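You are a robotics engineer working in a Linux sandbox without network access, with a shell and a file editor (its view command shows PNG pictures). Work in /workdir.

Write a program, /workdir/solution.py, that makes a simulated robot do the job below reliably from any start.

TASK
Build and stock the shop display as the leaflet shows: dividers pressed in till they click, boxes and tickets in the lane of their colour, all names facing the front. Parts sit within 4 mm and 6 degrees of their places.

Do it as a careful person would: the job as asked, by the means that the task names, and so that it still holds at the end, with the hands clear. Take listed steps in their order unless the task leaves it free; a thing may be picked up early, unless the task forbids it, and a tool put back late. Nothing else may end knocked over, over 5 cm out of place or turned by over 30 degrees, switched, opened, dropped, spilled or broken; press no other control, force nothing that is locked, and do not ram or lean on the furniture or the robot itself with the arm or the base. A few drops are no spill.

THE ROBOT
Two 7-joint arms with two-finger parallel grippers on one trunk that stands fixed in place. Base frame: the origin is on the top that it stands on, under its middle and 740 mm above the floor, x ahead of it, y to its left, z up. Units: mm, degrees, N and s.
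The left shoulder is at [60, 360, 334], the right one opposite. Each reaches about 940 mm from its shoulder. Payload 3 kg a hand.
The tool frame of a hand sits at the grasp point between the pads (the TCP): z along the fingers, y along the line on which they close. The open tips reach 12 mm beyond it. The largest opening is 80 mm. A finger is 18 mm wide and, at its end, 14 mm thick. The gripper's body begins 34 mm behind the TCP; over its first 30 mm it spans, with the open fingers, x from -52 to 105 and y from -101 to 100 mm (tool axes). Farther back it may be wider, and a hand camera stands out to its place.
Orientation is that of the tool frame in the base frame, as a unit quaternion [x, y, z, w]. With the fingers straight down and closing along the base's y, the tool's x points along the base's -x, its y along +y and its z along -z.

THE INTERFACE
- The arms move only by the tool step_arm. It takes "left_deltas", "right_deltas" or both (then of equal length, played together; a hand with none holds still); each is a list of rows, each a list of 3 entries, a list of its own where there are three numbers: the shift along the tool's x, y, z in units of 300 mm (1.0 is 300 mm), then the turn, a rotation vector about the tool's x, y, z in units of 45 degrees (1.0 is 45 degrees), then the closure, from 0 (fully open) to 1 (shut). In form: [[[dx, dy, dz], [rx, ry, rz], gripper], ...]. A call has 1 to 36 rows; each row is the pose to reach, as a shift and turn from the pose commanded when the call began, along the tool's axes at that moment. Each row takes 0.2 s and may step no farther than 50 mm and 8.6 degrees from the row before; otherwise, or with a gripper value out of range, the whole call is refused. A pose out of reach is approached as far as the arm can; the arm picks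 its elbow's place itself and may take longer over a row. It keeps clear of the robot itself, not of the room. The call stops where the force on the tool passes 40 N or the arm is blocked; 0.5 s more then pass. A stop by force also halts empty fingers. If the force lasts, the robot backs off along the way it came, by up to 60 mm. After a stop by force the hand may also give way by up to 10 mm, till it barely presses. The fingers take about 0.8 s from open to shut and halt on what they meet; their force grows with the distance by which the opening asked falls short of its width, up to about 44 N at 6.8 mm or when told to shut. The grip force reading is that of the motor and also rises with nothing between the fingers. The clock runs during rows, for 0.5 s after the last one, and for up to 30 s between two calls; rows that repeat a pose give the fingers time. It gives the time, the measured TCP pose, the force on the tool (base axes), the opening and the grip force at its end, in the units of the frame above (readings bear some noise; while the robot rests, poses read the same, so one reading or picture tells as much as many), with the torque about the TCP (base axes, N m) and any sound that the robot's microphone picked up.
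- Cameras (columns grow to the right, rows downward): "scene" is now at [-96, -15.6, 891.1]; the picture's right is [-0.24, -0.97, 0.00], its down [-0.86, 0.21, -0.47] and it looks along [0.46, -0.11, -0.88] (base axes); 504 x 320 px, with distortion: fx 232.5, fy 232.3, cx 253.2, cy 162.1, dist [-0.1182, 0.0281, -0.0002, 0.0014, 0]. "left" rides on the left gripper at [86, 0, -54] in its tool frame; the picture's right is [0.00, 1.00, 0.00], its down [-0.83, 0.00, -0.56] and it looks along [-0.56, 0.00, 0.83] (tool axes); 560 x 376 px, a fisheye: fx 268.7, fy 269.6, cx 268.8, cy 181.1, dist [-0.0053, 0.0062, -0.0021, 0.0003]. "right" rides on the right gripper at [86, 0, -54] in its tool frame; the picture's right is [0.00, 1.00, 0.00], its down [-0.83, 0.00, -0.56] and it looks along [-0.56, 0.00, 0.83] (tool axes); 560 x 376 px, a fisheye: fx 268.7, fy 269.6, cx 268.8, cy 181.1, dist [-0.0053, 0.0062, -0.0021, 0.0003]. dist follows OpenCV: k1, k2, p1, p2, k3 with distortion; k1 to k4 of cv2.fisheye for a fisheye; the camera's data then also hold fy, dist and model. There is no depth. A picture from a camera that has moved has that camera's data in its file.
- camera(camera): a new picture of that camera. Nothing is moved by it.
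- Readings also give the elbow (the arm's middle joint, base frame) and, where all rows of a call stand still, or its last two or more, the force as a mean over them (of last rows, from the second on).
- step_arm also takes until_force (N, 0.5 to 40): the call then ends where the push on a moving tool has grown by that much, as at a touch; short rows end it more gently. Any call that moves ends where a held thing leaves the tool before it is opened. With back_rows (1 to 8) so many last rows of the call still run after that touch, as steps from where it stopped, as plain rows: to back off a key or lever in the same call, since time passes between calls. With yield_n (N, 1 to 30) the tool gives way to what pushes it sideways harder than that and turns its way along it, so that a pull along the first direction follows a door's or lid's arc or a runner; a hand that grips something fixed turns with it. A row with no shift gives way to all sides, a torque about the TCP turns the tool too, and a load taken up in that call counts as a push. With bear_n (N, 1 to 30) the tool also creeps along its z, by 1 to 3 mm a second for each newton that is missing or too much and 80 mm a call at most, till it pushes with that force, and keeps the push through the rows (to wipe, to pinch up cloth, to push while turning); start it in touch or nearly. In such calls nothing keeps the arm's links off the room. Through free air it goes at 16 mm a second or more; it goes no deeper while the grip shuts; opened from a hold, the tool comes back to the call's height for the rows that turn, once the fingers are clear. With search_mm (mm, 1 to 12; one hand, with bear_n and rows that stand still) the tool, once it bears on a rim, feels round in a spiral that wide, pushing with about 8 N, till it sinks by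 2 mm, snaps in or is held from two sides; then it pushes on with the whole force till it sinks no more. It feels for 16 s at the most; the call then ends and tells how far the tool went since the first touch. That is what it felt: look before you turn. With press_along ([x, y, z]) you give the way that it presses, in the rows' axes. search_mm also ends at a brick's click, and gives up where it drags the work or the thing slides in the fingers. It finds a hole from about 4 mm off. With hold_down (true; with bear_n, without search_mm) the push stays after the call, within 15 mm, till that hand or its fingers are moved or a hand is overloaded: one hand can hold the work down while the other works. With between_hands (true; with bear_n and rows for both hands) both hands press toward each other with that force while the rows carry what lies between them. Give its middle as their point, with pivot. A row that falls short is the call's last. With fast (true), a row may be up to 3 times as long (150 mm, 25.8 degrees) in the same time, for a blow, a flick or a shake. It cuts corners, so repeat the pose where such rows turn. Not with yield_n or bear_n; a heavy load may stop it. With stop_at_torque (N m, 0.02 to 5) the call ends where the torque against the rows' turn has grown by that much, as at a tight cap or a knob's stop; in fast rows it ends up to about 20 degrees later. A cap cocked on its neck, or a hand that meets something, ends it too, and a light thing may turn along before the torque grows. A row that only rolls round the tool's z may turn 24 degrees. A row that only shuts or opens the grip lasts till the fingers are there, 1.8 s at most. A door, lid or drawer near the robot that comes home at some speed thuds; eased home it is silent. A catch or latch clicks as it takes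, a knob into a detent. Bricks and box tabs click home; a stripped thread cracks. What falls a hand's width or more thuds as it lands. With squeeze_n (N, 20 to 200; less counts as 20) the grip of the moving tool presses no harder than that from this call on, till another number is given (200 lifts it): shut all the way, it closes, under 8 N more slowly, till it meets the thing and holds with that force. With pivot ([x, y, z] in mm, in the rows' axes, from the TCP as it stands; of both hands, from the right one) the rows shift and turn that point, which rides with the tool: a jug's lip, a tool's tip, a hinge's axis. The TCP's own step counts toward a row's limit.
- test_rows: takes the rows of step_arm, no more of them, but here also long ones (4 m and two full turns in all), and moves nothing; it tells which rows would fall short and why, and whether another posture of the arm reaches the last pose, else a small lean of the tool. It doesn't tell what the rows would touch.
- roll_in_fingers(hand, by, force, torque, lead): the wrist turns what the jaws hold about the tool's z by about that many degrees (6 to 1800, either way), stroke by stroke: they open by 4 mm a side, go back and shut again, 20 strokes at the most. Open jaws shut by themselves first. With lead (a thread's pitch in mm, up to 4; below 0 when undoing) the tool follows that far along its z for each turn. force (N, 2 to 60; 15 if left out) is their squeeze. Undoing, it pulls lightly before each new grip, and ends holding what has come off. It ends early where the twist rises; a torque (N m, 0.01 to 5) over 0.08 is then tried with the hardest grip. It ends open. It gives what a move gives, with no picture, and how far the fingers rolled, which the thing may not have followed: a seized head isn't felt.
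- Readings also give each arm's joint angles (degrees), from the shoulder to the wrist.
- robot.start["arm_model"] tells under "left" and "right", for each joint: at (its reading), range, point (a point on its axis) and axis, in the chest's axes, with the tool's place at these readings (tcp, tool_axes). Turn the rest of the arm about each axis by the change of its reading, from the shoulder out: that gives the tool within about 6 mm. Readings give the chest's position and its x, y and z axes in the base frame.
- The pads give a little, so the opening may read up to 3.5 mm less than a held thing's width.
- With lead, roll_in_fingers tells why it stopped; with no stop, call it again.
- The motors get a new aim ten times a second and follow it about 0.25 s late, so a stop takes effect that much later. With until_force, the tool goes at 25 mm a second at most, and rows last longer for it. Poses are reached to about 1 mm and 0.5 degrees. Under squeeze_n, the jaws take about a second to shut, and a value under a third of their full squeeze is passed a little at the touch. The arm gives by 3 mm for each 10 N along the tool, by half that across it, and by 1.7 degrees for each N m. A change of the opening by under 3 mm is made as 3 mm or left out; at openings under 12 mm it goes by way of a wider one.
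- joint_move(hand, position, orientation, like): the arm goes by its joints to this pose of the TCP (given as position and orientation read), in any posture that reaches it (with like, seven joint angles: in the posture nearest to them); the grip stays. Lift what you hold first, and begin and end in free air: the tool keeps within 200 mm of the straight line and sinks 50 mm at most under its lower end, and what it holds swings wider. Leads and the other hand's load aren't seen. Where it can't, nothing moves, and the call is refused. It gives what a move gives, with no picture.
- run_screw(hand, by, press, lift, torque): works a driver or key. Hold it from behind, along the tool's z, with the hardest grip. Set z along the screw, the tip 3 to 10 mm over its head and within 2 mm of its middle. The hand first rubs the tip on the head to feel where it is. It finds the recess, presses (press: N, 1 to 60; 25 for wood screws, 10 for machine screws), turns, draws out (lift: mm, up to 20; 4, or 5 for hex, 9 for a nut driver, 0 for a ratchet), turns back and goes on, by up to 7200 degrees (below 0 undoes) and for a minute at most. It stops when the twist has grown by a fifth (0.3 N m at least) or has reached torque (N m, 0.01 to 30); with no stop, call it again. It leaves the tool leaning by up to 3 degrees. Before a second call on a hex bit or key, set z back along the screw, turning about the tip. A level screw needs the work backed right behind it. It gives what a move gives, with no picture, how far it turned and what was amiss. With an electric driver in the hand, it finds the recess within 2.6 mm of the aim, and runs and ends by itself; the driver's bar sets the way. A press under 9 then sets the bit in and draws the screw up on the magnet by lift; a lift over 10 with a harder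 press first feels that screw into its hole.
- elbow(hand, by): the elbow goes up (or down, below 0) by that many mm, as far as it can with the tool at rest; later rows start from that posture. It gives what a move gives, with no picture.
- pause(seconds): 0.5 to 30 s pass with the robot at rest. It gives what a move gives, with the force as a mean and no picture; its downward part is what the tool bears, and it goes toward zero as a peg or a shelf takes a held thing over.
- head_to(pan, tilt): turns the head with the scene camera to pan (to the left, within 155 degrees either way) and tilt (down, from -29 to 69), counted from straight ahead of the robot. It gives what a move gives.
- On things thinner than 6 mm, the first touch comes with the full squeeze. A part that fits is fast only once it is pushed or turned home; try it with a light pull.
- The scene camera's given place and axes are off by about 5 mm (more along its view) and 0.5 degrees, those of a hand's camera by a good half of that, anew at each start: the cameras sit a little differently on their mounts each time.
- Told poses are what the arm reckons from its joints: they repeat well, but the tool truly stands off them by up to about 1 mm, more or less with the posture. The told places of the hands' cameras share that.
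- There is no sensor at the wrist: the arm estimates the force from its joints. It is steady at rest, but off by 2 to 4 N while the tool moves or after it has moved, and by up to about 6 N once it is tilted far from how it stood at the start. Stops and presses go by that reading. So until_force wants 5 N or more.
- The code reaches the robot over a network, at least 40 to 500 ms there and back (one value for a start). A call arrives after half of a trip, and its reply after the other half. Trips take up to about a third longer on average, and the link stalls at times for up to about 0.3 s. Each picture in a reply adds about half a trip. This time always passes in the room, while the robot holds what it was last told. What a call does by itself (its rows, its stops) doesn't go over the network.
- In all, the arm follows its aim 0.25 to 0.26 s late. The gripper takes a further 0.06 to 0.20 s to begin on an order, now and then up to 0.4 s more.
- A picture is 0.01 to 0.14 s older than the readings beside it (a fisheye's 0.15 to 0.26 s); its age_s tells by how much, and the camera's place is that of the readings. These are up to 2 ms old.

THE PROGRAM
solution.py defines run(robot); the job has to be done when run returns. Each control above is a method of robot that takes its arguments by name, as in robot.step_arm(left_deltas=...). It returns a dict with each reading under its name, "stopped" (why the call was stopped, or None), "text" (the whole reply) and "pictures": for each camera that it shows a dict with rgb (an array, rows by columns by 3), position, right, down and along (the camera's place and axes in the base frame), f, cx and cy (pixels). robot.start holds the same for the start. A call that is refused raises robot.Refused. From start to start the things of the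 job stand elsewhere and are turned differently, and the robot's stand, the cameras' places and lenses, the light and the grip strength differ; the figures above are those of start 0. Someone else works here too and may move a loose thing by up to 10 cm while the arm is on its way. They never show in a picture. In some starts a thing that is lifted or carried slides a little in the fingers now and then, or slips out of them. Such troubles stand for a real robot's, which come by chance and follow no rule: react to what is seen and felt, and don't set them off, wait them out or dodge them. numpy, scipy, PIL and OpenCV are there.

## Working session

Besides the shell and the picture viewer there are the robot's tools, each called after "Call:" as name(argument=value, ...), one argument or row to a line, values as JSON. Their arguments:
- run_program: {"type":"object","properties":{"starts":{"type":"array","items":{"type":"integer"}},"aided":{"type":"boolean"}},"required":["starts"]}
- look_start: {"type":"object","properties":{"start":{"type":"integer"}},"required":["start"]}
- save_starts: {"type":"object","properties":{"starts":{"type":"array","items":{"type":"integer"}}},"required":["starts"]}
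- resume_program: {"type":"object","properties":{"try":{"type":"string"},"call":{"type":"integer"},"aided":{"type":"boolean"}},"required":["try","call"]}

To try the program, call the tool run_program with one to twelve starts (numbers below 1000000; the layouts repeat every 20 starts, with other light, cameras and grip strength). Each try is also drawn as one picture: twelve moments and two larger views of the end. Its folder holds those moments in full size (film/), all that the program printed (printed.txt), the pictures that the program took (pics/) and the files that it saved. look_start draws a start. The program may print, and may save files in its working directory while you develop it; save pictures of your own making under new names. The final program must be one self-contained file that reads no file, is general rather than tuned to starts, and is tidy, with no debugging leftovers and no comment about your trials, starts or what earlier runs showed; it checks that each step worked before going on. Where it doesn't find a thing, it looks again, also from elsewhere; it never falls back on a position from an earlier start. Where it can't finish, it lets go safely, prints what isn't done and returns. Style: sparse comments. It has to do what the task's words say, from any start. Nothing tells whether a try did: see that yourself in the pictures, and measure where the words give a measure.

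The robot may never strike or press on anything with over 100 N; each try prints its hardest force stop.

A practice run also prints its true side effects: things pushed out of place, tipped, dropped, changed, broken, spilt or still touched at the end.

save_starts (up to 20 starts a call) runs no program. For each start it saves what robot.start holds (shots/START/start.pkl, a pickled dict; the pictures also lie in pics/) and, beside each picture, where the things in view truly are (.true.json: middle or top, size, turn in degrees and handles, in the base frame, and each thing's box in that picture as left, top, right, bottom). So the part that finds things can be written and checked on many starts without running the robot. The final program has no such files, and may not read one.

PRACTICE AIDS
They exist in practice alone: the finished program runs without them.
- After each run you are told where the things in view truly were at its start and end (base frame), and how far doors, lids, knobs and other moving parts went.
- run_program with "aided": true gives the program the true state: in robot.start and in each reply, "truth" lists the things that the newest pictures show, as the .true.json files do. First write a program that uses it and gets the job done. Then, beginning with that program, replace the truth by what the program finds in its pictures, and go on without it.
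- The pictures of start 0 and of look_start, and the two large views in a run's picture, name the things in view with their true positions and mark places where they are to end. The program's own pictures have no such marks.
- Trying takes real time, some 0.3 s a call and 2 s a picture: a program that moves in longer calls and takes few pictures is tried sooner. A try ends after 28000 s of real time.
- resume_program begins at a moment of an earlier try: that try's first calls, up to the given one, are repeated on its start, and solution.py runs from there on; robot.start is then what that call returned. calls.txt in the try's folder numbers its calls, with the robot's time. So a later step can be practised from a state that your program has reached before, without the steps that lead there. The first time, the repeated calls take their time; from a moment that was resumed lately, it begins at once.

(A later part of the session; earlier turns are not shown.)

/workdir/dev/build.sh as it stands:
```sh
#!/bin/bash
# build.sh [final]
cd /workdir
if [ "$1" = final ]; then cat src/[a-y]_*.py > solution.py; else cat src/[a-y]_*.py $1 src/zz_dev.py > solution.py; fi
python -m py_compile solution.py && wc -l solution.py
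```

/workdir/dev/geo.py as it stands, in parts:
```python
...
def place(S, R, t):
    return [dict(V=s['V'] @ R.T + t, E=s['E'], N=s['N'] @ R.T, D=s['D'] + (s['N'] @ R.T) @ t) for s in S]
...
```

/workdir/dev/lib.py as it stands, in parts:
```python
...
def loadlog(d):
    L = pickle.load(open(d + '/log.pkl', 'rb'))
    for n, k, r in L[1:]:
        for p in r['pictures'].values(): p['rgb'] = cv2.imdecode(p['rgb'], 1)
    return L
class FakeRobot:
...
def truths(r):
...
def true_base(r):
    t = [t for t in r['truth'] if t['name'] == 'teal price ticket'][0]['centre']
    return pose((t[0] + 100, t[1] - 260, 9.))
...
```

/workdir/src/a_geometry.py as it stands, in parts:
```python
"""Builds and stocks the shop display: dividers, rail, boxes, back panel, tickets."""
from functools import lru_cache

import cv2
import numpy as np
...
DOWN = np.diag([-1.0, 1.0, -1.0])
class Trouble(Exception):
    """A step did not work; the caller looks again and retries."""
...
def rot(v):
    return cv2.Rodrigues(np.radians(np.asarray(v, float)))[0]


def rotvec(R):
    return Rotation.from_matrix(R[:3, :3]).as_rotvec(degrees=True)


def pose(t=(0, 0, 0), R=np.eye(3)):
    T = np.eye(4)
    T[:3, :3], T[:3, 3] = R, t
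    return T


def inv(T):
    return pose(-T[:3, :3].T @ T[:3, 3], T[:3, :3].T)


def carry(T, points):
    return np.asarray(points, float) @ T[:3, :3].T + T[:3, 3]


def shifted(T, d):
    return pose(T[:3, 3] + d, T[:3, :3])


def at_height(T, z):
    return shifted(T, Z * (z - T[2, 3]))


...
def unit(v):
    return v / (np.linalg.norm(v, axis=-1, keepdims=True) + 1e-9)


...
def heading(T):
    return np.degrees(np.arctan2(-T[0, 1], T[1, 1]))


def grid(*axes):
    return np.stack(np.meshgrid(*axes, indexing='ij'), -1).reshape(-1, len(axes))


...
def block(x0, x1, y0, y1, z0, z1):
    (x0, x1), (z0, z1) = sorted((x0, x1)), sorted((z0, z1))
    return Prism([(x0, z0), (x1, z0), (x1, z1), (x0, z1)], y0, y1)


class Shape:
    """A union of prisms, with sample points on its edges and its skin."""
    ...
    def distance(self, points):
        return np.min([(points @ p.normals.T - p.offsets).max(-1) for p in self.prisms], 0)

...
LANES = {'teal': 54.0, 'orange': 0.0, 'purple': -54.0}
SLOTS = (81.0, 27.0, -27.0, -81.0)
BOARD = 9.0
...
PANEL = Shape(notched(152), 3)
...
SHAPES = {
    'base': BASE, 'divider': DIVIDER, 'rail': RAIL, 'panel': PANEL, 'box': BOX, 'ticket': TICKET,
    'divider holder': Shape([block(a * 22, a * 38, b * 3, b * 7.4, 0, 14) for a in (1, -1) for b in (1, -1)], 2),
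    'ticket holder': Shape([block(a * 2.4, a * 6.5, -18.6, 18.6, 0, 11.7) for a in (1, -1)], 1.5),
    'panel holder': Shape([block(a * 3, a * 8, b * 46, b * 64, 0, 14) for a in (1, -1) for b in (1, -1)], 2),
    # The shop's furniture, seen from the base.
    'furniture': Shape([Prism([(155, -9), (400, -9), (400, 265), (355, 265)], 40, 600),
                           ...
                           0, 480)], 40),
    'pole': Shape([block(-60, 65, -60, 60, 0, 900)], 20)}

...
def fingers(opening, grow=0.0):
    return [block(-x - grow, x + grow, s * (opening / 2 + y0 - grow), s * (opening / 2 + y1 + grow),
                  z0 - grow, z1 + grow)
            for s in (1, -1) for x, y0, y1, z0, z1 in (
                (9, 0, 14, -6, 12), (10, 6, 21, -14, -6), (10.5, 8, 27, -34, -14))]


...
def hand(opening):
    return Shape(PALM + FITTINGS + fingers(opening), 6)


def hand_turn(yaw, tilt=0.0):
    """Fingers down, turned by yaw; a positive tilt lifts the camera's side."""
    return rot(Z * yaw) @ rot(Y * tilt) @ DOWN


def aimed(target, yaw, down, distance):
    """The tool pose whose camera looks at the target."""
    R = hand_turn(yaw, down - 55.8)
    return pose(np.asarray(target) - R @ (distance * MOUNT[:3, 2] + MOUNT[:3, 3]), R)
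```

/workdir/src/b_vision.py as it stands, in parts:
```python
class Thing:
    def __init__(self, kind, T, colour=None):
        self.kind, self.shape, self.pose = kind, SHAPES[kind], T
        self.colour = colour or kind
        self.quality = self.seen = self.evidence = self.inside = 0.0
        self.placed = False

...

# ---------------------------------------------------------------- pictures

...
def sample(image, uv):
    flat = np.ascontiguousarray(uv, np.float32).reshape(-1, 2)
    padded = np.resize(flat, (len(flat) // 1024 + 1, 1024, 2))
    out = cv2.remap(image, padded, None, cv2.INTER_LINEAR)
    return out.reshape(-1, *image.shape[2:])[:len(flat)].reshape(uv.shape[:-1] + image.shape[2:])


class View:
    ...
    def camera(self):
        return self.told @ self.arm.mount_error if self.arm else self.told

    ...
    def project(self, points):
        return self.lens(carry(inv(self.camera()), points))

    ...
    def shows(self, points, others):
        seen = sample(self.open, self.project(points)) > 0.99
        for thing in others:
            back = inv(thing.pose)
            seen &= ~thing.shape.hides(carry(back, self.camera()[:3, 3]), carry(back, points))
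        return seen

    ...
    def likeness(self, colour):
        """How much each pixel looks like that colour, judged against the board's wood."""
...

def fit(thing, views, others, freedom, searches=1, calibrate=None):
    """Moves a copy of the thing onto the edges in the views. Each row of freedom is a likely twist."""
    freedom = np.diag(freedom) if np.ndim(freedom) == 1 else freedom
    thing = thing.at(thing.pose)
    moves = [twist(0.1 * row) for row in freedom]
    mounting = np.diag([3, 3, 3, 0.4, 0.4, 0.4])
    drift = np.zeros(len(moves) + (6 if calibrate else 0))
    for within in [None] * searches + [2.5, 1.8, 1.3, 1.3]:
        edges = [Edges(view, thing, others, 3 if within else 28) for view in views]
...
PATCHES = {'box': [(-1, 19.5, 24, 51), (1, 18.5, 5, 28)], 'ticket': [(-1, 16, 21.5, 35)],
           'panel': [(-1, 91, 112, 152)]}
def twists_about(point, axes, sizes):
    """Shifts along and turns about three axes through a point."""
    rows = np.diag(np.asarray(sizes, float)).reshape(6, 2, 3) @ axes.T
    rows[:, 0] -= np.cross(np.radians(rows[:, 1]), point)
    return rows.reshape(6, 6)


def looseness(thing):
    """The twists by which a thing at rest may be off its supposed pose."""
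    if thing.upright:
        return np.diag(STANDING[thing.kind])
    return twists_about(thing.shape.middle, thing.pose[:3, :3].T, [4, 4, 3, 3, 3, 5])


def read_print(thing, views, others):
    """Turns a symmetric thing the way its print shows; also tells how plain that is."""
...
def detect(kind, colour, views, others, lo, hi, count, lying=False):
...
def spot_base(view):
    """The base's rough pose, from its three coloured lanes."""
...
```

```bash
cd /workdir && cat > src/c_arm.py <<'E'


# ---------------------------------------------------------------- arms

class Arm:
    def __init__(self, robot, name):
        self.robot, self.name = robot, name
        self.side = 1 if name == 'left' else -1
        start = robot.start
        self.shoulder = (np.array(start['chest position'])
                         + np.array(start['arm_model'][name]['point'][0]) @ np.array(start['chest axes']))
        self.home = pose((330, 600, 330) if name == 'left' else (420, -400, 330), DOWN)
        self.mount_error, self.wood, self.base = np.eye(4), None, None
        self.load, self.hold, self.origin = None, None, None
        self.heard = ''
        self.read(start)
        self.aim = self.tool
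        self.asked = min(self.opening, 80.0)

    def read(self, reply):
        name = self.name
        self.tool = pose(reply[name + '_position'], Rotation.from_quat(reply[name + '_orientation']).as_matrix())
        self.force = np.array(reply[name + '_contact_force'])
        self.opening = reply[name + '_grip_width']
        self.heard += ' '.join(line for line in reply['text'].split('\n') if line.startswith('heard'))

    def split(self, T):
        """The tool's lean, its turn, and the turn's distance from the middle of the wrist's range."""
        axis = np.cross(-Z, T[:3, 2])
        lean = unit(axis) * np.degrees(np.arctan2(np.linalg.norm(axis), -T[2, 2]))
        reach = T[:3, 3] - 207 * T[:3, 2] - self.shoulder
        middle = np.degrees(np.arctan2(reach[1], reach[0])) - 45 * self.side
        off = (heading(rot(-lean) @ T[:3, :3]) - middle + 180) % 360 - 180
        return lean, middle + off, off

    def stretch(self, T):
        flange = T[:3, 3] - 207 * T[:3, 2] - self.shoulder
        out = unit(flange * (1, 1, 0))
        return np.linalg.norm(flange - 88 * unit(out - (out @ T[:3, 2]) * T[:3, 2]))

    def reaches(self, T):
        return 220 < self.stretch(T) < 705 and T[2, 2] < -0.25 and abs(self.split(T)[2]) < 150

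    def outward(self, T):
        """The pose, moved away from the shoulder if the elbow cannot fold that far."""
        for _ in range(30):
            if self.stretch(T) > 220:
                break
            T = shifted(T, 6 * unit((T[:3, 3] - self.shoulder) * (1, 1, 0)))
        return T

    def line(self, A, B, step=35.0, turn=7.5):
        (lean0, yaw0, _), (lean1, yaw1, _) = self.split(A), self.split(B)
        d = B[:3, 3] - A[:3, 3]
        n = int(np.ceil(max(1, np.linalg.norm(d) / step,
                            np.hypot(np.linalg.norm(lean1 - lean0), yaw1 - yaw0) / turn)))
        return [pose(A[:3, 3] + d * t, rot(lean0 + (lean1 - lean0) * t) @ hand_turn(yaw0 + (yaw1 - yaw0) * t))
                for t in np.arange(1, n + 1) / n]

    def through(self, goals, step=35.0, turn=7.5):
        return [T for A, B in zip([self.aim] + list(goals), goals) for T in self.line(A, B, step, turn)]

    def rows(self, path):
        back = inv(self.aim)
        return {self.name + '_deltas': [[list(D[:3, 3] / 300), list(rotvec(D) / 45), float(1 - self.asked / 80)]
                                        for D in (back @ T for T in path)]}

    def manages(self, goals):
        """Asks the robot whether the arm gets through these poses."""
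        path = self.through(goals, 200, 45)
        try:
            return 'short' not in self.robot.test_rows(**self.rows(path))['text']
        except self.robot.Refused:
            return False

    def play(self, path, touching=False, **options):
        """Runs through the poses; True if the guard on the force ended the move."""
        while path:
            back = inv(self.aim)
            n = next((k for k, T in enumerate(path[:36]) if np.linalg.norm(rotvec(back @ T)) > 165), 36)
            part, path = path[:n], path[n:]
            reply = self.robot.step_arm(**self.rows(part), **options)
            self.read(reply)
            start, self.aim = self.aim, part[-1]
            miss = self.tool[:3, 3] - self.aim[:3, 3]
            skew = rotvec(self.tool @ inv(self.aim))
            if reply['stopped']:
                self.aim = self.tool
                if 'as much as was asked' in reply['stopped']:
                    return True
                raise Trouble(reply['stopped'].split(';')[0])
            if touching:
                continue
            if np.linalg.norm(miss) > 5 or np.linalg.norm(skew) > 3:
                self.aim = self.tool
                raise Trouble(f'the {self.name} arm fell short')
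            # Rows count from the commanded pose, which is only known through the readings.
            gain = min(1.0, 0.4 + np.linalg.norm(self.aim[:3, 3] - start[:3, 3]) / 300)
            self.aim = pose(self.aim[:3, 3] + gain * miss, rot(0.3 * skew) @ self.aim[:3, :3])
        return False

    def move(self, *goals, step=35.0, **options):
        return self.play(self.through([T for goal in goals for T in (goal, goal)], step), **options)

    def grip(self, opening, **options):
        self.asked = opening
        self.play([self.aim] * 2, touching=True, **options)

    def look(self):
        return View(self.robot.camera(camera=self.name)['pictures'][self.name], self)
E
cat > src/d_plan.py <<'E'


# ---------------------------------------------------------------- planning

class Grip:
    """A way to hold a part: the tool's pose in the part's frame, and the width between the pads."""

    def __init__(self, point, closing, approach, width, cost):
        self.pose = pose(point, np.c_[np.cross(closing, approach), closing, approach])
        self.width, self.cost = width, cost


def grips(axis, width, points, tilts, cost=0.0):
    """Grips that close along an axis; the points and the tilts about it come best first."""
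    return [Grip(point, flip * axis, rot(axis * tilt) @ -Z, width, cost + 0.5 * i + 0.3 * j)
            for i, point in enumerate(points) for j, tilt in enumerate(tilts) for flip in (1, -1)]


TILTS = (0, 15, -15, 30, -30, 45, -45, 60, -60)
GRIPS = {
    'divider': grips(Y, 4, [(24, 0, 53)], (30, 20, 40, 10, 50, 0, -15, -30)),
    'rail': grips(X, 4, [(0, y, z) for y in (0, -10, 10, -20, 20) for z in (30, 35)], TILTS[:5]),
    'panel': grips(X, 4, [(0, y, 145) for y in (0, -20, 20)], TILTS[:5]),
    'box': grips(X, 26, [(0, 0, 63)], TILTS) + grips(Y, 46, [(0, 0, 63)], TILTS, 1.5),
    'ticket': (grips(Y, 40, [(-4, 0, 38), (-6, 0, 38)], (-12, -20, -8, -30))
               + grips(Y, 40, [(0, 0, 32)], TILTS + (52, -52), 3))}
HOVER = {'divider': 50, 'rail': 45, 'panel': 75, 'box': 55, 'ticket': 36}
RELEASE = {'ticket': 6.0}


class Move:
    """One carry: who takes the thing, how, and where to."""

    def __init__(self, arm, thing, grip, opening, target, final):
        self.arm, self.thing, self.grip, self.opening = arm, thing, grip, opening
        self.target, self.final = target, final


class Bench:
    """What is known about the table."""

    def __init__(self, arms):
        self.base, self.things, self.holders = None, [], []
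        self.fixed = [Thing('pole', np.eye(4))] + [
            Thing('column', pose(arm.shoulder * (1, 1, 0), rot(X * 90))) for arm in arms]
        self.cells = grid(np.arange(-160, 161, 4.0), np.arange(-440, 441, 4.0), [0])
        self.bare = np.zeros(len(self.cells))

    def others(self, *things):
        return [t for t in [self.base] + self.things if t not in things]

    def note_bare(self, view):
        uv = view.project(carry(self.base.pose, self.cells))
        self.bare = np.maximum(self.bare, sample(view.likeness('wood') * view.open, uv))

    def room(self, shape, T, without=(), extra=()):
        """The distance from a shape at T to everything else, up to 25 mm."""
        points, back = carry(T, shape.at), inv(T)
        room = min(25, points[:, 2].min() - BOARD + 1)
        for thing in self.fixed + self.holders + self.others(*without) + list(extra):
            if thing.shape.distance(carry(inv(thing.pose) @ T, shape.middle)) > shape.radius + 25:
                continue
            for body, at in ((thing.shape, carry(inv(thing.pose), points)),
                             (shape, carry(back @ thing.pose, thing.shape.at))):
                near = at[((at > body.lo - 25) & (at < body.hi + 25)).all(1)]
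                if len(near):
                    room = min(room, body.distance(near).min())
        return room

    def hand_room(self, thing, T, grip, opening):
        """The room for a hand that comes down on a thing standing at T."""
        tool = T @ grip.pose
        return min(self.room(hand(opening), shifted(tool, Z * z), [thing]) for z in (0, 50))

    def route(self, arm, goal):
        """Up, across at the lowest safe height, and down."""
        lowest = max(arm.aim[2, 3], goal[2, 3])
        for margin, height in grid([12, 4, -5], np.arange(lowest, max(lowest, 340) + 1, 15)):
            start = at_height(arm.aim, height)
            across = [arm.outward(T) for T in [start] + arm.line(start, at_height(goal, height), 25)]
            if all(self.carry_room(arm, T) > margin for T in across):
                return across[:1] + across + across[-1:] + [goal, goal]
        raise Trouble(f'no free way for the {arm.name} hand')

    def carry_room(self, arm, T):
        room = self.room(hand(round(arm.opening / 4) * 4 + 4), T, [arm.load])
        if arm.load:
            room = min(room, self.room(arm.load.shape, T @ inv(arm.hold), [arm.load]))
        return room

    def vantage(self, arm, target, yaw, down, distance):
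        """A pose from which the hand's camera sees the target, as near to the wished one as can be."""
        changes = grid([0, 20, -20, 45, -45, 90, -90], [0, 10, -10, 20, -20], [0, 40, 80, -30])
        for turn, dip, back in sorted(changes, key=lambda c: np.abs(c) @ (1, 1.5, 0.5)):
            T = aimed(target, yaw + turn, down + dip, distance + back)
            if arm.reaches(T) and arm.stretch(T) > 228 and self.room(hand(80), T) > 15:
                return T
        return None

    def spots(self, thing):
        """Poses in which the thing could be set down for another grip, nearest first."""
        if thing.kind in ('ticket', 'divider'):
            poses = [h.pose @ pose(R=rot(Z * yaw)) for h in self.holders for yaw in (0, 180)
                     if h.kind == thing.kind + ' holder'
                     and all(np.linalg.norm((t.pose - h.pose)[:3, 3]) > 15 for t in self.others(thing))]
        else:
            poses = []
            taken = self.cells[self.bare < 0.5]
            for x, y, yaw in grid(np.arange(-100, 101, 25), np.arange(-330, 331, 30), np.arange(0, 360, 30)):
                T = pose((x, y, 0), rot(Z * yaw))
                reach = thing.shape.hi[:2] + 12
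                if not (np.abs(carry(inv(T), taken)[:, :2]) < reach).all(1).any():
                    poses.append(self.base.pose @ T)
        return sorted(poses, key=lambda T: np.linalg.norm(T[:3, 3] - thing.middle))


class Planner:
    def __init__(self, bench, arms):
        self.bench, self.arms = bench, arms

    def takes(self, arm, thing, T, grip):
        """The room and the opening with which the arm can take the thing at T, if it can."""
        tool = T @ grip.pose
        if abs(tool[2, 1]) < 0.25 and arm.reaches(tool) and arm.reaches(arm.outward(shifted(tool, Z * 50))):
            room, opening = max((min(self.bench.hand_room(thing, T, grip, grip.width + 2 * gap), gap - 2),
                                 grip.width + 2 * gap) for gap in (10, 5))
            if room > 1.5:
                return room, opening
        return None

    def leaves(self, arm, thing, T, grip):
        """The room for the hand that lets go of the thing at T, if there is any."""
        T = shifted(T, Z * RELEASE.get(thing.kind, 0))
        if arm.reaches(T @ grip.pose) and arm.reaches(shifted(T @ grip.pose, Z * HOVER[thing.kind])):
            room = self.bench.hand_room(thing, T, grip, grip.width + 10)
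            if room > 0.8:
                return room
        return None

    def endings(self, thing, goal):
        """The arms and grips that can put the thing in its place."""
        out = []
        for arm in self.arms:
            for grip in GRIPS[thing.kind]:
                room = self.leaves(arm, thing, goal, grip)
                if room:
                    camera_side = grip.pose[:3, 0] @ (thing.shape.middle - grip.pose[:3, 3]) * (thing.kind == 'rail')
                    out.append((grip.cost - 0.4 * min(room, 5) - 0.01 * camera_side, arm, grip))
        return out

    def direct(self, thing, T, endings, goal):
        options = []
        for cost, arm, grip in endings:
            taking = self.takes(arm, thing, T, grip)
            if taking:
                strain = max(0, abs(arm.split(T @ grip.pose)[2]) - 110) / 20 + arm.stretch(T @ grip.pose) / 300
                options.append((cost - 0.5 * taking[0] + strain, Move(arm, thing, grip, taking[1], goal, True)))
        return [move for _, move in sorted(options, key=lambda o: o[0])]

    def by_regrip(self, thing, endings, goal):
        """Pairs of moves: to a spot, and from there to the goal."""
        starts = [(arm, grip, self.takes(arm, thing, thing.pose, grip))
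                  for grip in sorted(GRIPS[thing.kind], key=lambda g: g.cost) for arm in self.arms]
        starts = [s for s in starts if s[2]]
        for spot in self.bench.spots(thing) if starts else []:
            if self.bench.room(thing.shape, shifted(spot, Z * 20), [thing]) < 6:
                continue
            firsts = [Move(arm, thing, grip, taking[1], spot, False) for arm, grip, taking in starts
                      if arm.reaches(spot @ grip.pose)]
            seconds = self.direct(thing, spot, endings, goal) if firsts else []
            firsts = [m for m in firsts if seconds and (self.leaves(m.arm, thing, spot, m.grip) or 0) > 3]
            for first in firsts[:4]:
                yield first, seconds[0]

    def by_sliding(self, thing, endings, goal):
        """Slides of the panel along its holder that make room for taking the thing."""
        for panel in [t for t in self.bench.things if t.kind == 'panel' and not t.placed and t is not thing]:
            start = panel.pose
            holder = next((h.pose for h in self.bench.holders if h.kind == 'panel holder'), start)
            for shift in (50, -50, 70, -70, 85, -85, 100, 115):
                target = shifted(start, holder[:3, 1] * (shift - (start - holder)[:3, 3] @ holder[:3, 1]))
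                panel.pose = target
                helps = (self.bench.room(PANEL, shifted(target, Z * 15), [panel]) > 3
                         and (self.direct(thing, thing.pose, endings, goal)
                              or next(self.by_regrip(thing, endings, goal), None)))
                panel.pose = start
                if helps:
                    slides = [(grip.cost, arm, grip) for arm in self.arms for grip in GRIPS['panel']
                              if self.leaves(arm, panel, target, grip)]
                    for move in self.direct(panel, start, slides, target)[:2]:
                        move.final = False
                        yield move
E
cat > src/e_job.py <<'E'


# ---------------------------------------------------------------- the job

KIT = ([('panel', 'panel', 1)] + [('box', c, 2) for c in LANES] + [('ticket', c, 1) for c in LANES]
       + [('divider', 'divider', 4), ('rail', 'rail', 1)])
STEPS = ([('divider', 'divider', (0, y, 9)) for y in SLOTS] + [('rail', 'rail', (-42, 0, 9))]
         + [('box', c, (x, y, z)) for x, z in ((-23, 21), (20.3, 44.5)) for c, y in reversed(LANES.items())]
         + [('panel', 'panel', (42, 0, 9))] + [('ticket', c, (-46, y, 12)) for c, y in LANES.items()])
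# Where to look for the kit, from the base: target, heading, pitch and distance of the camera.
SURVEY = {'left': [((20, 240), -130, 55, 290), ((20, 260), -200, 60, 280), ((10, 300), 0, 80, 260),
                   ((10, 190), 20, 70, 260)],
          'right': [((-40, -200), 0, 85, 290), ((0, -320), 0, 75, 300), ((60, -270), 120, 65, 330),
                    ((70, -200), 0, 90, 290)]}
# Slots are aimed at from the side that has a chamfer or a wall to slide on.
BIAS = {'rail': 0.7, 'panel': -0.7, 'ticket': 0.6}
NUDGES = [(0, 0), (0, 0.9), (0, -0.9), (0.9, 0), (-0.9, 0), (0.9, 0.9), (-0.9, -0.9), (0.9, -0.9), (-0.9, 0.9),
          (0, 1.8), (0, -1.8), (1.8, 0), (-1.8, 0)]
SQUEEZE = {'box': 20, 'ticket': 20}


class Job:
    def __init__(self, robot):
        self.robot = robot
        self.left, self.right = self.arms = [Arm(robot, 'left'), Arm(robot, 'right')]
        self.bench = Bench(self.arms)
        self.planner = Planner(self.bench, self.arms)
        self.active = None

    # Getting about

    def park(self, arm):
        if np.linalg.norm((arm.aim - arm.home)[:3, 3]) > 10:
            arm.play(arm.through(self.bench.route(arm, arm.home)))

    def engage(self, arm):
        """One arm works at a time; the other waits out of the way."""
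        if self.active not in (None, arm):
            self.park(self.active)
        self.active = arm

    def travel(self, arm, goal):
        self.engage(arm)
        arm.play(arm.through(self.bench.route(arm, goal)))

    def look(self, arm):
        view = arm.look()
        if arm.wood is not None:
            self.bench.note_bare(view)
        return view

    def tour(self, arm, wishes):
        views = []
        for wish in wishes:
            goal = self.bench.vantage(arm, *wish)
            self.engage(arm)
            if goal is not None and arm.manages(self.bench.route(arm, goal)[-4::3]):
                self.travel(arm, goal)
                views.append(self.look(arm))
        return views

    # Finding things

    def find_base(self):
        for arm in self.arms:
            arm.move(at_height(arm.aim, 340), arm.home)
        for pan, tilt in ((None, None), (0, 62), (25, 55), (-25, 55)):
            if pan is not None:
                self.robot.head_to(pan=pan, tilt=tilt)
            T = spot_base(View(self.robot.camera(camera='scene')['pictures']['scene']))
            if T is not None:
                self.bench.base = Thing('base', T)
                self.bench.fixed.append(Thing('furniture', T))
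                return
        raise Trouble('the base is not in sight')

    def calibrate(self, arm, unseen):
        """Finds the base and the error of the camera's mount together, from three sides."""
        bench = self.bench
        for turn in (0, 20, -20):
            target = bench.base.pose[:3, 3] + 25 * Z
            bench.fixed += unseen
            views = self.tour(arm, [(target, turn - arm.side * yaw, down, 200)
                                    for yaw, down in ((0, 85), (90, 55), (180, 65))])
            del bench.fixed[-len(unseen):]
            arm.mount_error = np.eye(4)
            base = fit(bench.base, views[:1], [], [9, 9, 0.01, 0.01, 0.01, 4], 3)
            for searches in (2, 0):
                base = fit(base, views, [], [3, 3, 0.5, 0.1, 0.1, 0.7], searches, arm)
            note('calibrate', arm.name, base.pose[:3, 3], base.quality, arm.mount_error[:3, 3])
            if len(views) == 3 and base.quality > 0.6:
                arm.base = bench.base.pose = bench.fixed[-1].pose = base.pose
                ring = carry(base.pose, grid(np.arange(-90, 91, 10), [-125, -115, 115, 125], [0]))
                arm.wood = np.median(np.concatenate(
                    [sample(v.hue, v.project(ring[v.shows(ring, [base])])) for v in views]), 0)[:2]
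                for view in views:
                    bench.note_bare(view)
                return views
        raise Trouble('the base cannot be made out')

    def take_stock(self, views, lo, hi, kinds=GRIPS):
        """Checks the known parts against the views, and looks between lo and hi for those that are missing."""
        bench = self.bench
        for thing in [t for t in bench.things if not t.placed]:
            if ((thing.middle > lo) & (thing.middle < hi))[:2].all() and self.is_gone(thing, views):
                note('gone', str(thing))
                bench.things.remove(thing)
        for kind, colour, count in KIT:
            missing = count - sum((t.kind, t.colour) == (kind, colour) for t in bench.things)
            if missing and kind in kinds:
                found = detect(kind, colour, views, bench.others(), lo, hi, missing)
                if len(found) < missing or kind == 'rail' and found[0].quality < 0.72:
                    found += detect(kind, colour, views, bench.others(*found), lo, hi, missing, True)
                bench.things += sorted(found, key=lambda t: -t.quality)[:missing]
        for thing in bench.things:
            if thing.kind in PATCHES and not thing.placed and thing.plain < 0.25:
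                thing.plain = read_print(thing, views, bench.others(thing))
        note('stock', [(str(t), t.middle.round(), round(heading(t.pose)), round(t.quality, 2), round(t.plain, 2)) for t in bench.things if not t.placed and ((t.middle > lo) & (t.middle < hi))[:2].all()])

    def is_gone(self, thing, views):
        seen = fit(thing, views, self.bench.others(thing), looseness(thing) / 2)
        return seen.seen > 30 and seen.quality < 0.3

    def survey(self, arm, views=(), kinds=GRIPS):
        centre = self.bench.base.pose
        views = list(views) + self.tour(arm, [(carry(centre, (*at, 20)), *how) for at, *how in SURVEY[arm.name]])
        corners = carry(centre, grid([-170, 210], [-110 * arm.side, 470 * arm.side], [0]))
        self.take_stock(views, corners.min(0), corners.max(0), kinds)

    def look_around(self, point, distance=240):
        """Takes stock near a point, from three sides."""
        arm = self.left if point[1] > self.bench.base.middle[1] + 90 else self.right
        target = np.r_[point[:2], 30]
        middle = arm.split(pose(target, DOWN))
        views = self.tour(arm, [(target, middle[1] - middle[2] + turn, down, distance)
                                for turn, down in ((-110, 65), (0, 75), (110, 65))])
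        if views:
            self.take_stock(views, target - 170, target + 170)
        return views

    def get_ready(self):
        self.find_base()
        unseen = [Thing('unseen', self.bench.base.pose)]
        for arm, kinds in ((self.left, ('box', 'ticket')), (self.right, GRIPS)):
            views = self.calibrate(arm, unseen)
            self.bench.fixed += unseen
            self.survey(arm, views[:1], kinds)
            self.bench.fixed.pop()
        for thing in self.bench.things:
            self.note_holder(thing)

    def note_holder(self, thing):
        if thing.kind + ' holder' in SHAPES and thing.upright:
            T = pose(thing.pose[:3, 3] * (1, 1, 0) + Z * BOARD, self.bench.base.pose[:3, :3])
            self.bench.holders.append(Thing(thing.kind + ' holder', T))

    def loose(self, kind, colour):
        for attempt in range(5):
            found = [t for t in self.bench.things if (t.kind, t.colour) == (kind, colour) and not t.placed]
            if found:
                return found
            side = 1 if kind in ('box', 'ticket') else -1
            self.look_around(carry(self.bench.base.pose, [(-50, 230 * side, 0), (60, 250 * side, 0), (60, 0, 0),
                                                          (0, -220 * side, 0), (-60, 0, 0)][attempt]), 220)
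        raise Trouble('it is nowhere to be seen')

    # Handling

    def workable(self, move, start):
        self.engage(move.arm)
        tools = [T @ move.grip.pose for T in (start, shifted(move.target, Z * RELEASE.get(move.thing.kind, 0)))]
        high = [move.arm.outward(shifted(T, Z * 60)) for T in tools]
        near = move.arm.outward(at_height(high[0], max(high[0][2, 3], move.arm.aim[2, 3])))
        return move.arm.manages([near, high[0], tools[0], high[0], high[1], tools[1]])

    def plan(self, things, goal):
        planner = self.planner
        things = sorted(things, key=lambda t: (not t.upright, np.linalg.norm(t.middle - goal[:3, 3])))
        endings = {thing: planner.endings(thing, goal) for thing in things[:1]}
        for thing in things:
            endings.setdefault(thing, planner.endings(thing, goal) if thing not in endings else None)
            for move in planner.direct(thing, thing.pose, endings[thing], goal)[:6]:
                if self.workable(move, thing.pose):
                    return move
        for thing in things:
            for first, second in islice(planner.by_regrip(thing, endings[thing], goal), 20):
                if self.workable(second, first.target) and self.workable(first, thing.pose):
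                    return first
            for move in planner.by_sliding(thing, endings[thing], goal):
                if self.workable(move, move.thing.pose):
                    return move
        raise Trouble('no hand can get at it')

    def pick(self, move):
        arm, thing, grip, bench = move.arm, move.thing, move.grip, self.bench
        self.engage(arm)
        arm.asked = move.opening
        for _ in range(3):
            tool = thing.pose @ grip.pose
            top = carry(thing.pose, thing.shape.corners)[:, 2].max()
            self.travel(arm, arm.outward(at_height(tool, max(top, tool[2, 3]) + 38)))
            view = self.look(arm)
            seen = fit(thing, [view], bench.others(thing), looseness(thing) / 2)
            note('pick', str(thing), arm.name, grip.pose[:3, 3], rotvec(tool @ inv(pose(R=DOWN))).round(), 'moved', seen.middle - thing.middle, rotvec(seen.pose @ inv(thing.pose)), round(seen.quality, 2), round(seen.seen), truth(seen))
            if seen.quality < 0.4:
                bench.things.remove(thing)
                raise Trouble(f'the {thing} is not where it was')
            shift = np.linalg.norm(seen.middle - thing.middle)
            thing.pose = seen.pose
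            if shift < 4:
                break
        for other in bench.others(thing, bench.base):
            if not other.placed and other.distance(thing.middle) < 150 and self.is_gone(other, [view]):
                bench.things.remove(other)
                raise Trouble(f'the {other} is not where it was')
        tool = thing.pose @ grip.pose
        arm.move(at_height(tool, max(top + 20, tool[2, 3] + 10)))
        if arm.move(tool, until_force=9):
            raise Trouble(f'the fingers met something beside the {thing}')
        arm.grip(0, squeeze_n=SQUEEZE.get(thing.kind, 200))
        if not -3.5 < arm.opening - grip.width < 2 or arm.opening < 1.5:
            arm.grip(move.opening)
            raise Trouble(f'the fingers missed the {thing}')
        hold = inv(thing.pose) @ arm.tool
        if thing.upright:
            hold[:3, :3] = grip.pose[:3, :3] @ rot(Y * rotvec(inv(grip.pose) @ hold)[1])
        hold[:3, 3] -= hold[:3, 1] * (hold[:3, 3] @ hold[:3, 1])
        arm.load, arm.hold, arm.origin, arm.width = thing, hold, thing.pose, grip.width

    def check_hold(self, arm):
        """Measures again how the load sits in the fingers."""
        load, view = arm.load, self.look(arm)
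        if arm.opening < max(arm.width - 4, 1.5):
            raise Trouble(f'the {load} slipped out')
        sliding = twists_about(arm.hold[:3, 3], arm.hold[:3, :3], [1.5, 0.3, 2, 0.3, 2, 0.3])
        seen = fit(load.at(arm.tool @ inv(arm.hold)), [view], self.bench.others(load), sliding)
        note('hold', str(load), (inv(arm.hold) @ inv(seen.pose) @ arm.tool)[:3, 3], rotvec(inv(arm.hold) @ inv(seen.pose) @ arm.tool), round(seen.quality, 2), round(seen.seen), truth(seen), truth(load.at(arm.tool @ inv(arm.hold))))
        load.pose = seen.pose
        if seen.quality > 0.4:
            arm.hold = inv(seen.pose) @ arm.tool
        return view

    def put(self, arm, target, final):
        thing, bench = arm.load, self.bench
        lift = Z * RELEASE.get(thing.kind, 0) * final
        arm.move(shifted(arm.aim, Z * 22), step=10)
        self.travel(arm, shifted(target @ arm.hold, Z * HOVER[thing.kind] + lift))
        view = self.check_hold(arm)
        if final:
            base = fit(bench.base.at(arm.base), [view], bench.things, [0.7, 0.7, 0.2, 0.02, 0.02, 0.2], 0)
            note('base', base.pose[:3, 3] - arm.base[:3, 3], rotvec(base.pose), round(base.quality, 2), round(base.seen))
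            target = base.pose @ inv(bench.base.pose) @ target @ pose(X * BIAS.get(thing.kind, 0))
        self.lower(arm, shifted(target, lift), final)
        if final and thing.kind == 'divider':
            self.press_home(arm)
        self.let_go(arm)

    def lower(self, arm, target, final):
        """Feels the load down into its seat, trying a little to each side where it catches."""
        kind = arm.load.kind
        height = HOVER[kind]
        for nudge in NUDGES:
            tool = target @ pose((*nudge, 0)) @ arm.hold
            if kind == 'ticket' and final and height > 20:
                ahead = shifted(tool, -2.5 * target[:3, 0])
                arm.move(shifted(ahead, Z * height), shifted(ahead, Z * 12), until_force=8)
                height = 12
            arm.move(shifted(tool, Z * height))
            touched = arm.move(shifted(tool, -Z * (0 if kind == 'ticket' and final else 3)), until_force=7)
            short = arm.tool[2, 3] - tool[2, 3]
            note('lower', kind, nudge, touched, round(short, 1), arm.force, arm.heard)
            if short < (4 if kind == 'divider' else 2.5):
                return
            height = short + 4
            arm.move(shifted(arm.aim, Z * 4))
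        raise Trouble(f'the {arm.load} does not go in')

    def press_home(self, arm):
        for _ in range(7):
            if 'snap' in arm.heard or 'click' in arm.heard:
                return
            if arm.force[2] < 30:
                arm.move(shifted(arm.aim, -Z * 1.8), touching=True)
            note('press', arm.tool[2, 3], arm.force, arm.heard)
        raise Trouble('the divider does not click')

    def let_go(self, arm):
        if arm.force[2] > 4:
            arm.move(shifted(arm.aim, Z * min(arm.force[2] / 3.3 - 0.5, 8)), touching=True)
        arm.load.pose = arm.tool @ inv(arm.hold)
        arm.grip(max(arm.width + 10, 14))
        arm.load = None
        arm.move(shifted(arm.aim, Z * 25), arm.outward(shifted(arm.aim, Z * 55)), step=15)

    def slide(self, arm, target):
        tool = shifted(arm.aim, (target - arm.load.pose)[:3, 3] * (1, 1, 0))
        arm.move(shifted(arm.aim, Z), touching=True)
        blocked = arm.move(shifted(tool, Z), until_force=15, touching=True)
        arm.move(shifted(arm.aim, -Z), touching=True)
        self.let_go(arm)
        if blocked:
            raise Trouble('the panel does not slide')

    def confirm(self, arm, thing, goal):
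        """Looks at a part that was just let go of."""
        seen = fit(thing.at(goal), [self.look(arm)], self.bench.others(thing), looseness(thing.at(goal)) / 2)
        off = seen.middle - carry(goal, thing.shape.middle)
        note('confirm', str(thing), off, rotvec(seen.pose @ inv(goal)), round(seen.quality, 2), round(seen.seen), truth(seen), truth(thing.at(goal)))
        thing.pose = goal

    def install(self, kind, colour, place):
        troubles = 0
        for _ in range(12):
            goal = self.bench.base.pose @ pose(place)
            spot = None
            try:
                move = self.plan(self.loose(kind, colour), goal)
                spot = move.thing.middle
                self.pick(move)
                move.arm.heard = ''
                if move.thing.kind != kind:
                    self.slide(move.arm, move.target)
                    continue
                self.put(move.arm, move.target, move.final)
                self.confirm(move.arm, move.thing, move.target)
                if move.final:
                    move.thing.placed = True
                    return
            except Trouble as trouble:
                troubles += 1
                if troubles > TROUBLES:
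                    raise
                print(f'{trouble}; trying again')
                self.recover(spot)
        raise Trouble('it takes too many moves')

    def recover(self, spot):
        arm = self.active
        if arm.load:
            raise Trouble('stuck')
        arm.move(arm.outward(shifted(arm.aim, Z * 50)))
        if spot is not None:
            self.look_around(spot)


TROUBLES = 2


def run(robot):
    job = Job(robot)
    steps = list(STEPS)
    try:
        job.get_ready()
        while steps:
            job.install(*steps[0])
            steps.pop(0)
    except Trouble as trouble:
        print(f'Stopped: {trouble}.')
        print('Not done:', ', '.join(str(Thing(kind, None, colour)) for kind, colour, _ in steps))
        return
    for arm in job.arms:
        job.park(arm)
    print('The display is built and stocked.')
E
python - <<'E'
s=open('/workdir/src/a_geometry.py').read()
s=s.replace("from functools import lru_cache\n","from functools import lru_cache\nfrom itertools import islice\n")
s=s.replace("    'pole': Shape","    'unseen': Shape([block(-150, 150, 140, 440, 0, 75), block(-150, 150, -440, -140, 0, 70),\n                     block(85, 130, -440, -165, 0, 155)], 20),\n    'pole': Shape")
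open('/workdir/src/a_geometry.py','w').write(s)
s=open('/workdir/src/b_vision.py').read()
s=s.replace("self.evidence = self.inside = 0.0","self.evidence = self.inside = self.plain = 0.0")
open('/workdir/src/b_vision.py','w').write(s)
E
cat > src/zz_dev.py <<'E'

# ---- dev hook
import pickle as _pickle, traceback as _tb
np.set_printoptions(precision=2, suppress=True, linewidth=200, legacy='1.25')
_run = run
_spy = None
def note(*a):
    with open('notes.txt', 'a') as f: print(f'[{len(_spy.log) - 1}]', *a, file=f)
def truth(t):
    tr = [x for x in _spy.log[-1][2].get('truth', []) if x['name'].endswith(t.kind)]
    if not tr: return ''
    x = min(tr, key=lambda x: np.linalg.norm(t.middle - x['centre']))
    return f"<err {(t.middle - x['centre']).round(1)} yaw {(heading(t.pose) - x['yaw'] - 90 + 180) % 360 - 180:.0f} tilt {x['tilt']}>"
class _Spy:
    def __init__(s, r): s._r = r; s.start = r.start; s.Refused = r.Refused; s.log = [('start', {}, r.start)]
    def __getattr__(s, n):
        def f(**k):
            out = getattr(s._r, n)(**k)
            keep = {a: b for a, b in out.items() if a != 'pictures'}
            keep['pictures'] = {c: {a: (b if a != 'rgb' else cv2.imencode('.png', b)[1]) for a, b in p.items()} for c, p in out['pictures'].items()}
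            s.log.append((n, k, keep))
            if out.get('stopped') and 'as much as was asked' not in out['stopped']: note('STOP', out['stopped'])
            if n == 'test_rows' and 'short' in out['text']: note('TEST', out['text'][:130])
            return out
        return f
def run(robot):
    global _spy
    _spy = _Spy(robot)
    try: _run(_spy)
    finally: _pickle.dump(_spy.log, open('log.pkl', 'wb'))
E
cat >> dev/lib.py <<'E'
def note(*a): print(*a)
def truth(t): return ''
E
dev/build.sh
```

```text
1255 solution.py
```

Call:
run_program(
  starts=[8],
  aided=true,
)

```text
start 8: the program ran to its end; ended at 198 s after 102 calls; force stops 0; side effects: none; picture: runs/011_start8/film.png
truly, at the start (base frame, mm): front rail middle [390.0, -260.0, 26.0], turned -90.0 degrees; back panel middle [460.0, -260.0, 85.0], turned -90.0 degrees; teal floss box middle [338.0, 350.0, 45.0], turned -84.0 degrees; teal floss box middle [456.0, 178.0, 45.0], turned 110.0 degrees; teal price ticket middle [253.0, 270.0, 28.0], turned -90.0 degrees; orange plaster box middle [338.0, 265.0, 45.0], turned -20.0 degrees; orange plaster box middle [438.0, 350.0, 45.0], turned -90.0 degrees; orange price ticket middle [253.0, 190.0, 28.0], turned -90.0 degrees; purple cotton bud box middle [351.0, 182.0, 45.0], turned 176.0 degrees; purple cotton bud box middle [438.0, 265.0, 45.0], turned -76.0 degrees; purple price ticket middle [253.0, 350.0, 28.0], turned -90.0 degrees; lane divider middle [283.0, -175.0, 42.0], turned -90.0 degrees; lane divider middle [283.0, -231.0, 42.0], turned -90.0 degrees; lane divider middle [283.0, -287.0, 42.0], turned -90.0 degrees; lane divider middle [283.0, -343.0, 42.0], turned -90.0 degrees; display leaflet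 middle [615.0, 350.0, 133.0], turned -92.0 degrees
truly, at the end (base frame, mm): front rail middle [390.0, -260.0, 26.0], turned -90.0 degrees; back panel middle [460.0, -260.0, 85.0], turned -90.0 degrees; teal floss box middle [338.0, 350.0, 45.0], turned -84.0 degrees; teal floss box middle [456.0, 178.0, 45.0], turned 110.0 degrees; teal price ticket middle [253.0, 270.0, 28.0], turned -90.0 degrees; orange plaster box middle [338.0, 265.0, 45.0], turned -20.0 degrees; orange plaster box middle [438.0, 350.0, 45.0], turned -90.0 degrees; orange price ticket middle [253.0, 190.0, 28.0], turned -90.0 degrees; purple cotton bud box middle [351.0, 182.0, 45.0], turned 176.0 degrees; purple cotton bud box middle [438.0, 265.0, 45.0], turned -76.0 degrees; purple price ticket middle [253.0, 350.0, 28.0], turned -90.0 degrees; lane divider middle [353.0, 91.0, 51.0], turned -90.0 degrees; lane divider middle [353.0, 37.0, 51.0], turned -90.0 degrees; lane divider middle [353.0, -17.0, 51.0], turned -90.0 degrees; lane divider middle [353.0, -71.0, 51.0], turned -90.0 degrees; display base middle [353.0, 10.0, 34.0], turned -90.0 degrees
no hand can get at it; trying again
no hand can get at it; trying again
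Stopped: no hand can get at it.
Not done: rail, purple box, orange box, teal box, purple box, orange box, teal box, panel, teal ticket, orange ticket, purple ticket
```

```bash
cd /workdir && cut -c1-260 runs/011_start8/notes.txt; wc -l src/*
```

```text
[12] calibrate left [352.57   9.85   9.24] 0.849120903220203 [ 1.11  1.2  -0.13]
[19] TEST left hand would fall short: row 5, 6 (row 5: joint 2, 7 at its end (1 is at the shoulder); short by 5.0 mm and 91.0 degrees; anoth
[20] TEST left hand would fall short: row 5, 6 (row 5: joint 2, 7 at its end (1 is at the shoulder); short by 2.0 mm and 53.0 degrees; anoth
[20] stock [('teal box', array([338., 351.,  44.]), 6, 0.85, 0.95), ('teal box', array([455., 177.,  45.]), -162, 0.63, 0.34), ('orange box', array([438., 350.,  45.]), 1, 0.86, 0.04), ('orange box', array([339., 265.,  46.]), 70, 0.62, 1.06), ('purple box', a
[31] calibrate right [353.8    9.58   8.53] 0.8146243348237115 [-3.38 -1.78  2.7 ]
[44] stock [('panel', array([ 461., -261.,   85.]), 0, 0.76, 0.6), ('divider', array([ 284., -343.,   43.]), 0, 0.83, 0.0), ('divider', array([ 283., -175.,   42.]), 0, 0.78, 0.0), ('divider', array([ 283., -231.,   42.]), 0, 0.78, 0.0), ('divider', array([ 28
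[47] pick divider right [24.  0. 53.] [ 0. 20. -0.] moved [ 0.26 -0.12 -0.04] [-0.81  0.01  0.33] 0.88 135 <err [ 0.7 -0.4 -0. ] yaw -0 tilt 0>
[53] hold divider [-0.16  0.37  0.17] [-0.19 -0.66 -0.12] 0.77 86 <err [ 0.4 -0.6  0.8] yaw -0 tilt 0> <err [ 0.7 -0.2  0.3] yaw 0 tilt 0>
[53] base [-0.44 -0.1   0.22] [-0.21  0.05 -0.08] 0.85 401
[55] lower divider (0, 0) True 1.1 [ 0.9  1.7 -0.1] heard: snap
[58] confirm divider [-0.68 -0.22  0.08] [ 0.57  0.   -0.21] 0.76 133 <err [ 0.3 -0.5 -0.7] yaw -0 tilt 0> <err [ 1.  -0.3 -0.8] yaw -0 tilt 0>
[61] pick divider right [24.  0. 53.] [-0. 20. -0.] moved [ 0.36 -0.12  0.09] [-0.3   0.01 -0.18] 0.94 135 <err [ 0.7 -0.6  0.5] yaw -0 tilt 0>
[67] hold divider [ 0.06  0.28 -0.23] [ 0.21 -0.08  0.37] 0.8 86 <err [0.5 0.3 0.1] yaw -0 tilt 0> <err [0.6 0.6 0.3] yaw -0 tilt 0>
[67] base [-0.14 -0.08  0.08] [-0.21  0.05 -0.14] 0.76 303
[69] lower divider (0, 0) True 0.9 [ 0.6 -0.5 -2.1] heard: snap
[72] confirm divider [ 0.7  -0.13  0.01] [-0.32 -0.   -0.69] 0.88 103 <err [ 1.6 -0.4 -0.6] yaw -1 tilt 0> <err [ 0.9 -0.3 -0.6] yaw -0 tilt 0>
[75] pick divider right [24.  0. 53.] [ 0. 20. -0.] moved [-0.35 -0.04  0.06] [-0.69  0.   -0.25] 0.94 133 <err [ 0.2 -0.5  0.5] yaw -0 tilt 0>
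[81] hold divider [-0.15  0.22 -0.73] [ 0.01 -0.26  0.02] 0.52 87 <err [-0.3  0.2 -0.3] yaw -0 tilt 0> <err [0.2 0.4 0.2] yaw -0 tilt 0>
[81] base [0.05 0.09 0.1 ] [-0.21  0.05 -0.18] 0.74 336
[83] lower divider (0, 0) True 0.4 [ -0.6   0.3 -10.3] heard: snap
[86] confirm divider [-0.33 -0.41  0.06] [ 0.27 -0.   -0.27] 0.84 98 <err [ 0.4 -0.7 -0.3] yaw -0 tilt 0> <err [ 0.8 -0.3 -0.4] yaw -0 tilt 0>
[89] pick divider right [24.  0. 53.] [-0. 20. -0.] moved [ 0.13 -0.31  0.06] [0.81 0.   0.36] 0.66 134 <err [ 0.7 -0.7  0.6] yaw 0 tilt 0>
[95] hold divider [ 0.13  0.34 -0.51] [-0.19 -0.73 -0.17] 0.83 86 <err [ 0.1 -0.7  0.7] yaw -0 tilt 0> <err [ 0.4 -0.4  0.9] yaw -0 tilt 0>
[95] base [-0.02 -0.5   0.24] [-0.21  0.05 -0.26] 0.82 318
[97] lower divider (0, 0) True 0.1 [-1.1  0.4 -0.1] heard: snap
[100] confirm divider [-0.52 -0.63  0.02] [ 0.78 -0.01 -0.44] 0.7 131 <err [ 0.2 -0.9 -0.2] yaw -1 tilt 0> <err [ 0.7 -0.3 -0.2] yaw -0 tilt 0>
  220 src/a_geometry.py
  340 src/b_vision.py
  110 src/c_arm.py
  192 src/d_plan.py
  363 src/e_job.py
   30 src/zz_dev.py
 1255 total
```

```bash
cd /workdir
cat >> src/zz_dev.py <<'E'
_snaps = []
_RESUME = None
_ARM = ('mount_error', 'wood', 'base', 'aim', 'asked')
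def _dump(job):
    b = job.bench; f = lambda t: {k: v for k, v in vars(t).items() if k != 'shape'}
    return _pickle.dumps(dict(base=f(b.base), things=[f(t) for t in b.things], holders=[f(t) for t in b.holders], fixed=[f(t) for t in b.fixed], bare=b.bare.astype(np.float16),
        arms=[{k: getattr(a, k) for k in _ARM} for a in job.arms], active=job.arms.index(job.active)))
def _restore(job, s):
    s = _pickle.loads(s); b = job.bench
    def g(d):
        t = Thing(d['kind'], d['pose'], d['colour']); vars(t).update(d); return t
    b.base = g(s['base']); b.bare = s['bare'].astype(float)
    for k in ('things', 'holders', 'fixed'): setattr(b, k, [g(d) for d in s[k]])
    for a, d in zip(job.arms, s['arms']): vars(a).update(d)
    job.active = job.arms[s['active']]
_install, _ready = Job.install, Job.get_ready
def _inst(job, *step):
    k = [i for i, s in enumerate(STEPS) if s == step][0]
    if _RESUME and k < _RESUME[0]: return
    if _RESUME and k > _RESUME[2]: raise SystemExit
    _snaps.append((k, len(_spy.log) - 1 + (_RESUME[3] if _RESUME else 0), _dump(job))); _pickle.dump(_snaps, open('snaps.pkl', 'wb'))
    note('STEP', k, step[:2]); _install(job, *step)
def _rdy(job):
    if _RESUME: _restore(job, __import__('zlib').decompress(__import__('base64').b64decode(_RESUME[1])))
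    else: _ready(job)
Job.install, Job.get_ready = _inst, _rdy
E
sed -i 's/    try: _run(_spy)/    try: _run(_spy)\n    except SystemExit: pass/' src/zz_dev.py
cat > dev/resume.sh <<'E'
#!/bin/bash
# resume.sh RUN STEP [LAST]
cd /workdir; dev/build.sh >/dev/null
python - "$@" <<'P'
import sys,pickle,zlib,base64
run,k=sys.argv[1],int(sys.argv[2]); last=int(sys.argv[3]) if len(sys.argv)>3 else 99
_,call,s=[x for x in pickle.load(open(f'runs/{run}/snaps.pkl','rb')) if x[0]==k][0]
open('solution.py','a').write(f'_RESUME = ({k}, {base64.b64encode(zlib.compress(s))!r}, {last}, {call})\n'); print('call',call)
P
E
chmod +x dev/resume.sh
cat >> dev/lib.py <<'E'
def restore(run, k):
    src = open('/workdir/src/zz_dev.py').read(); a = src.index('def _restore'); g = dict(globals(), _pickle=pickle)
    exec(src[a:src.index('_install, _ready')], g)
    L = [pickle.load(open(f'/workdir/runs/{run}/log.pkl', 'rb'))[0]]
    if 'arm_model' not in L[0][2]: L = [(0, 0, pickle.load(open('/workdir/shots/0/start.pkl', 'rb')))]
    job = Job(FakeRobot(L)); g['_restore'](job, [x for x in pickle.load(open(f'/workdir/runs/{run}/snaps.pkl', 'rb')) if x[0] == k][0][2])
    return job
E
python - <<'E'
s=open('/workdir/src/c_arm.py').read()
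a=s.index("    def rows(self");b=s.index("    def manages")
s=s[:a]+'''    def rows(self, path):
        back, rows, turn = inv(self.aim), [], np.zeros(3)
        for D in (back @ T for T in path):
            v = rotvec(D)
            turn = min(v, v - 360 * unit(v), key=lambda w: np.linalg.norm(w - turn))
            rows.append([list(D[:3, 3] / 300), list(turn / 45), float(1 - self.asked / 80)])
        return {self.name + '_deltas': rows}

'''+s[b:]
open('/workdir/src/c_arm.py','w').write(s)
E
cat > /tmp/p.py <<'E'
__import__('sys').path.insert(0,'/workdir/dev')
from lib import *
L=loadlog('runs/011_start8')
for i in (82,83,84): print(L[i][0],L[i][2]['right_position'],L[i][2]['right_contact_force'],L[i][2]['stopped'])
job=Job(FakeRobot(L)); b=job.bench; B=true_base(L[0][2]); b.base=Thing('base',B); b.fixed.append(Thing('furniture',B)); b.bare[:]=0
b.things=[Thing(k,T,c) for k,c,S,T,t in truths(L[0][2]) if k!='divider']+[Thing('divider',B@pose((0,y,9))) for y in SLOTS]
for t in b.things: job.note_holder(t) if t.kind!='divider' else 0
rail=[t for t in b.things if t.kind=='rail'][0]; panel=[t for t in b.things if t.kind=='panel'][0]; goal=B@pose((-42,0,9)); P=job.planner
E=P.endings(rail,goal); print([(round(c,1),a.name,g.pose[:3,3],g.pose[:3,2]) for c,a,g in E][:5],len(E))
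for g in GRIPS['rail'][:2]+GRIPS['rail'][10:12]: print(g.pose[:3,3],job.right.reaches(goal@g.pose),b.hand_room(rail,goal,g,14))
for sh in (70,85,100,115):
    T=shifted(panel.pose,Y*sh); print(sh,b.room(PANEL,shifted(T,Z*15),[panel]),[P.leaves(job.right,panel,T,g) for g in GRIPS['panel'][:2]])
print([P.takes(job.right,panel,panel.pose,g) for g in GRIPS['panel'][:2]])
E
python /tmp/p.py
```

```text
step_arm [379.1, -16.6, 121.4] [1.0, 0.6, 1.4] None
step_arm [377.4, -17.2, 71.7] [-0.6, 0.3, -10.3] stopped in row 3 (right hand): the force on the tool changed by as much as was asked; the commanded pose now lies on the row's line, as far along as the tool got
step_arm [377.5, -17.1, 71.6] [0.3, 0.8, -0.4] None
[(np.float64(-1.2), 'left', array([ 0.,  0., 30.]), array([ 0.,  0., -1.])), (np.float64(-1.5), 'left', array([ 0.,  0., 35.]), array([ 0.,  0., -1.])), (np.float64(0.7), 'left', array([  0., -10.,  30.]), array([ 0.  , -0.26, -0.97])), (np.float64(0.2), 'left', array([  0., -10.,  35.]), array([ 0.,  0., -1.])), (np.float64(0.9), 'left', array([  0., -10.,  35.]), array([ 0.  , -0.26, -0.97]))] 16
[ 0.  0. 30.] False 2.999999999615383
[ 0.  0. 30.] True 2.999999999615383
[ 0.  0. 35.] False 5.9999999998000035
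[ 0.  0. 35.] True 5.9999999998000035
70 0.9999999999285716 [None, 25]
85 0.9999999999285716 [None, 25]
100 0.9999999999285716 [None, 25]
115 0.9999999999285716 [None, 25]
[(8, 24), (8, 24)]
```

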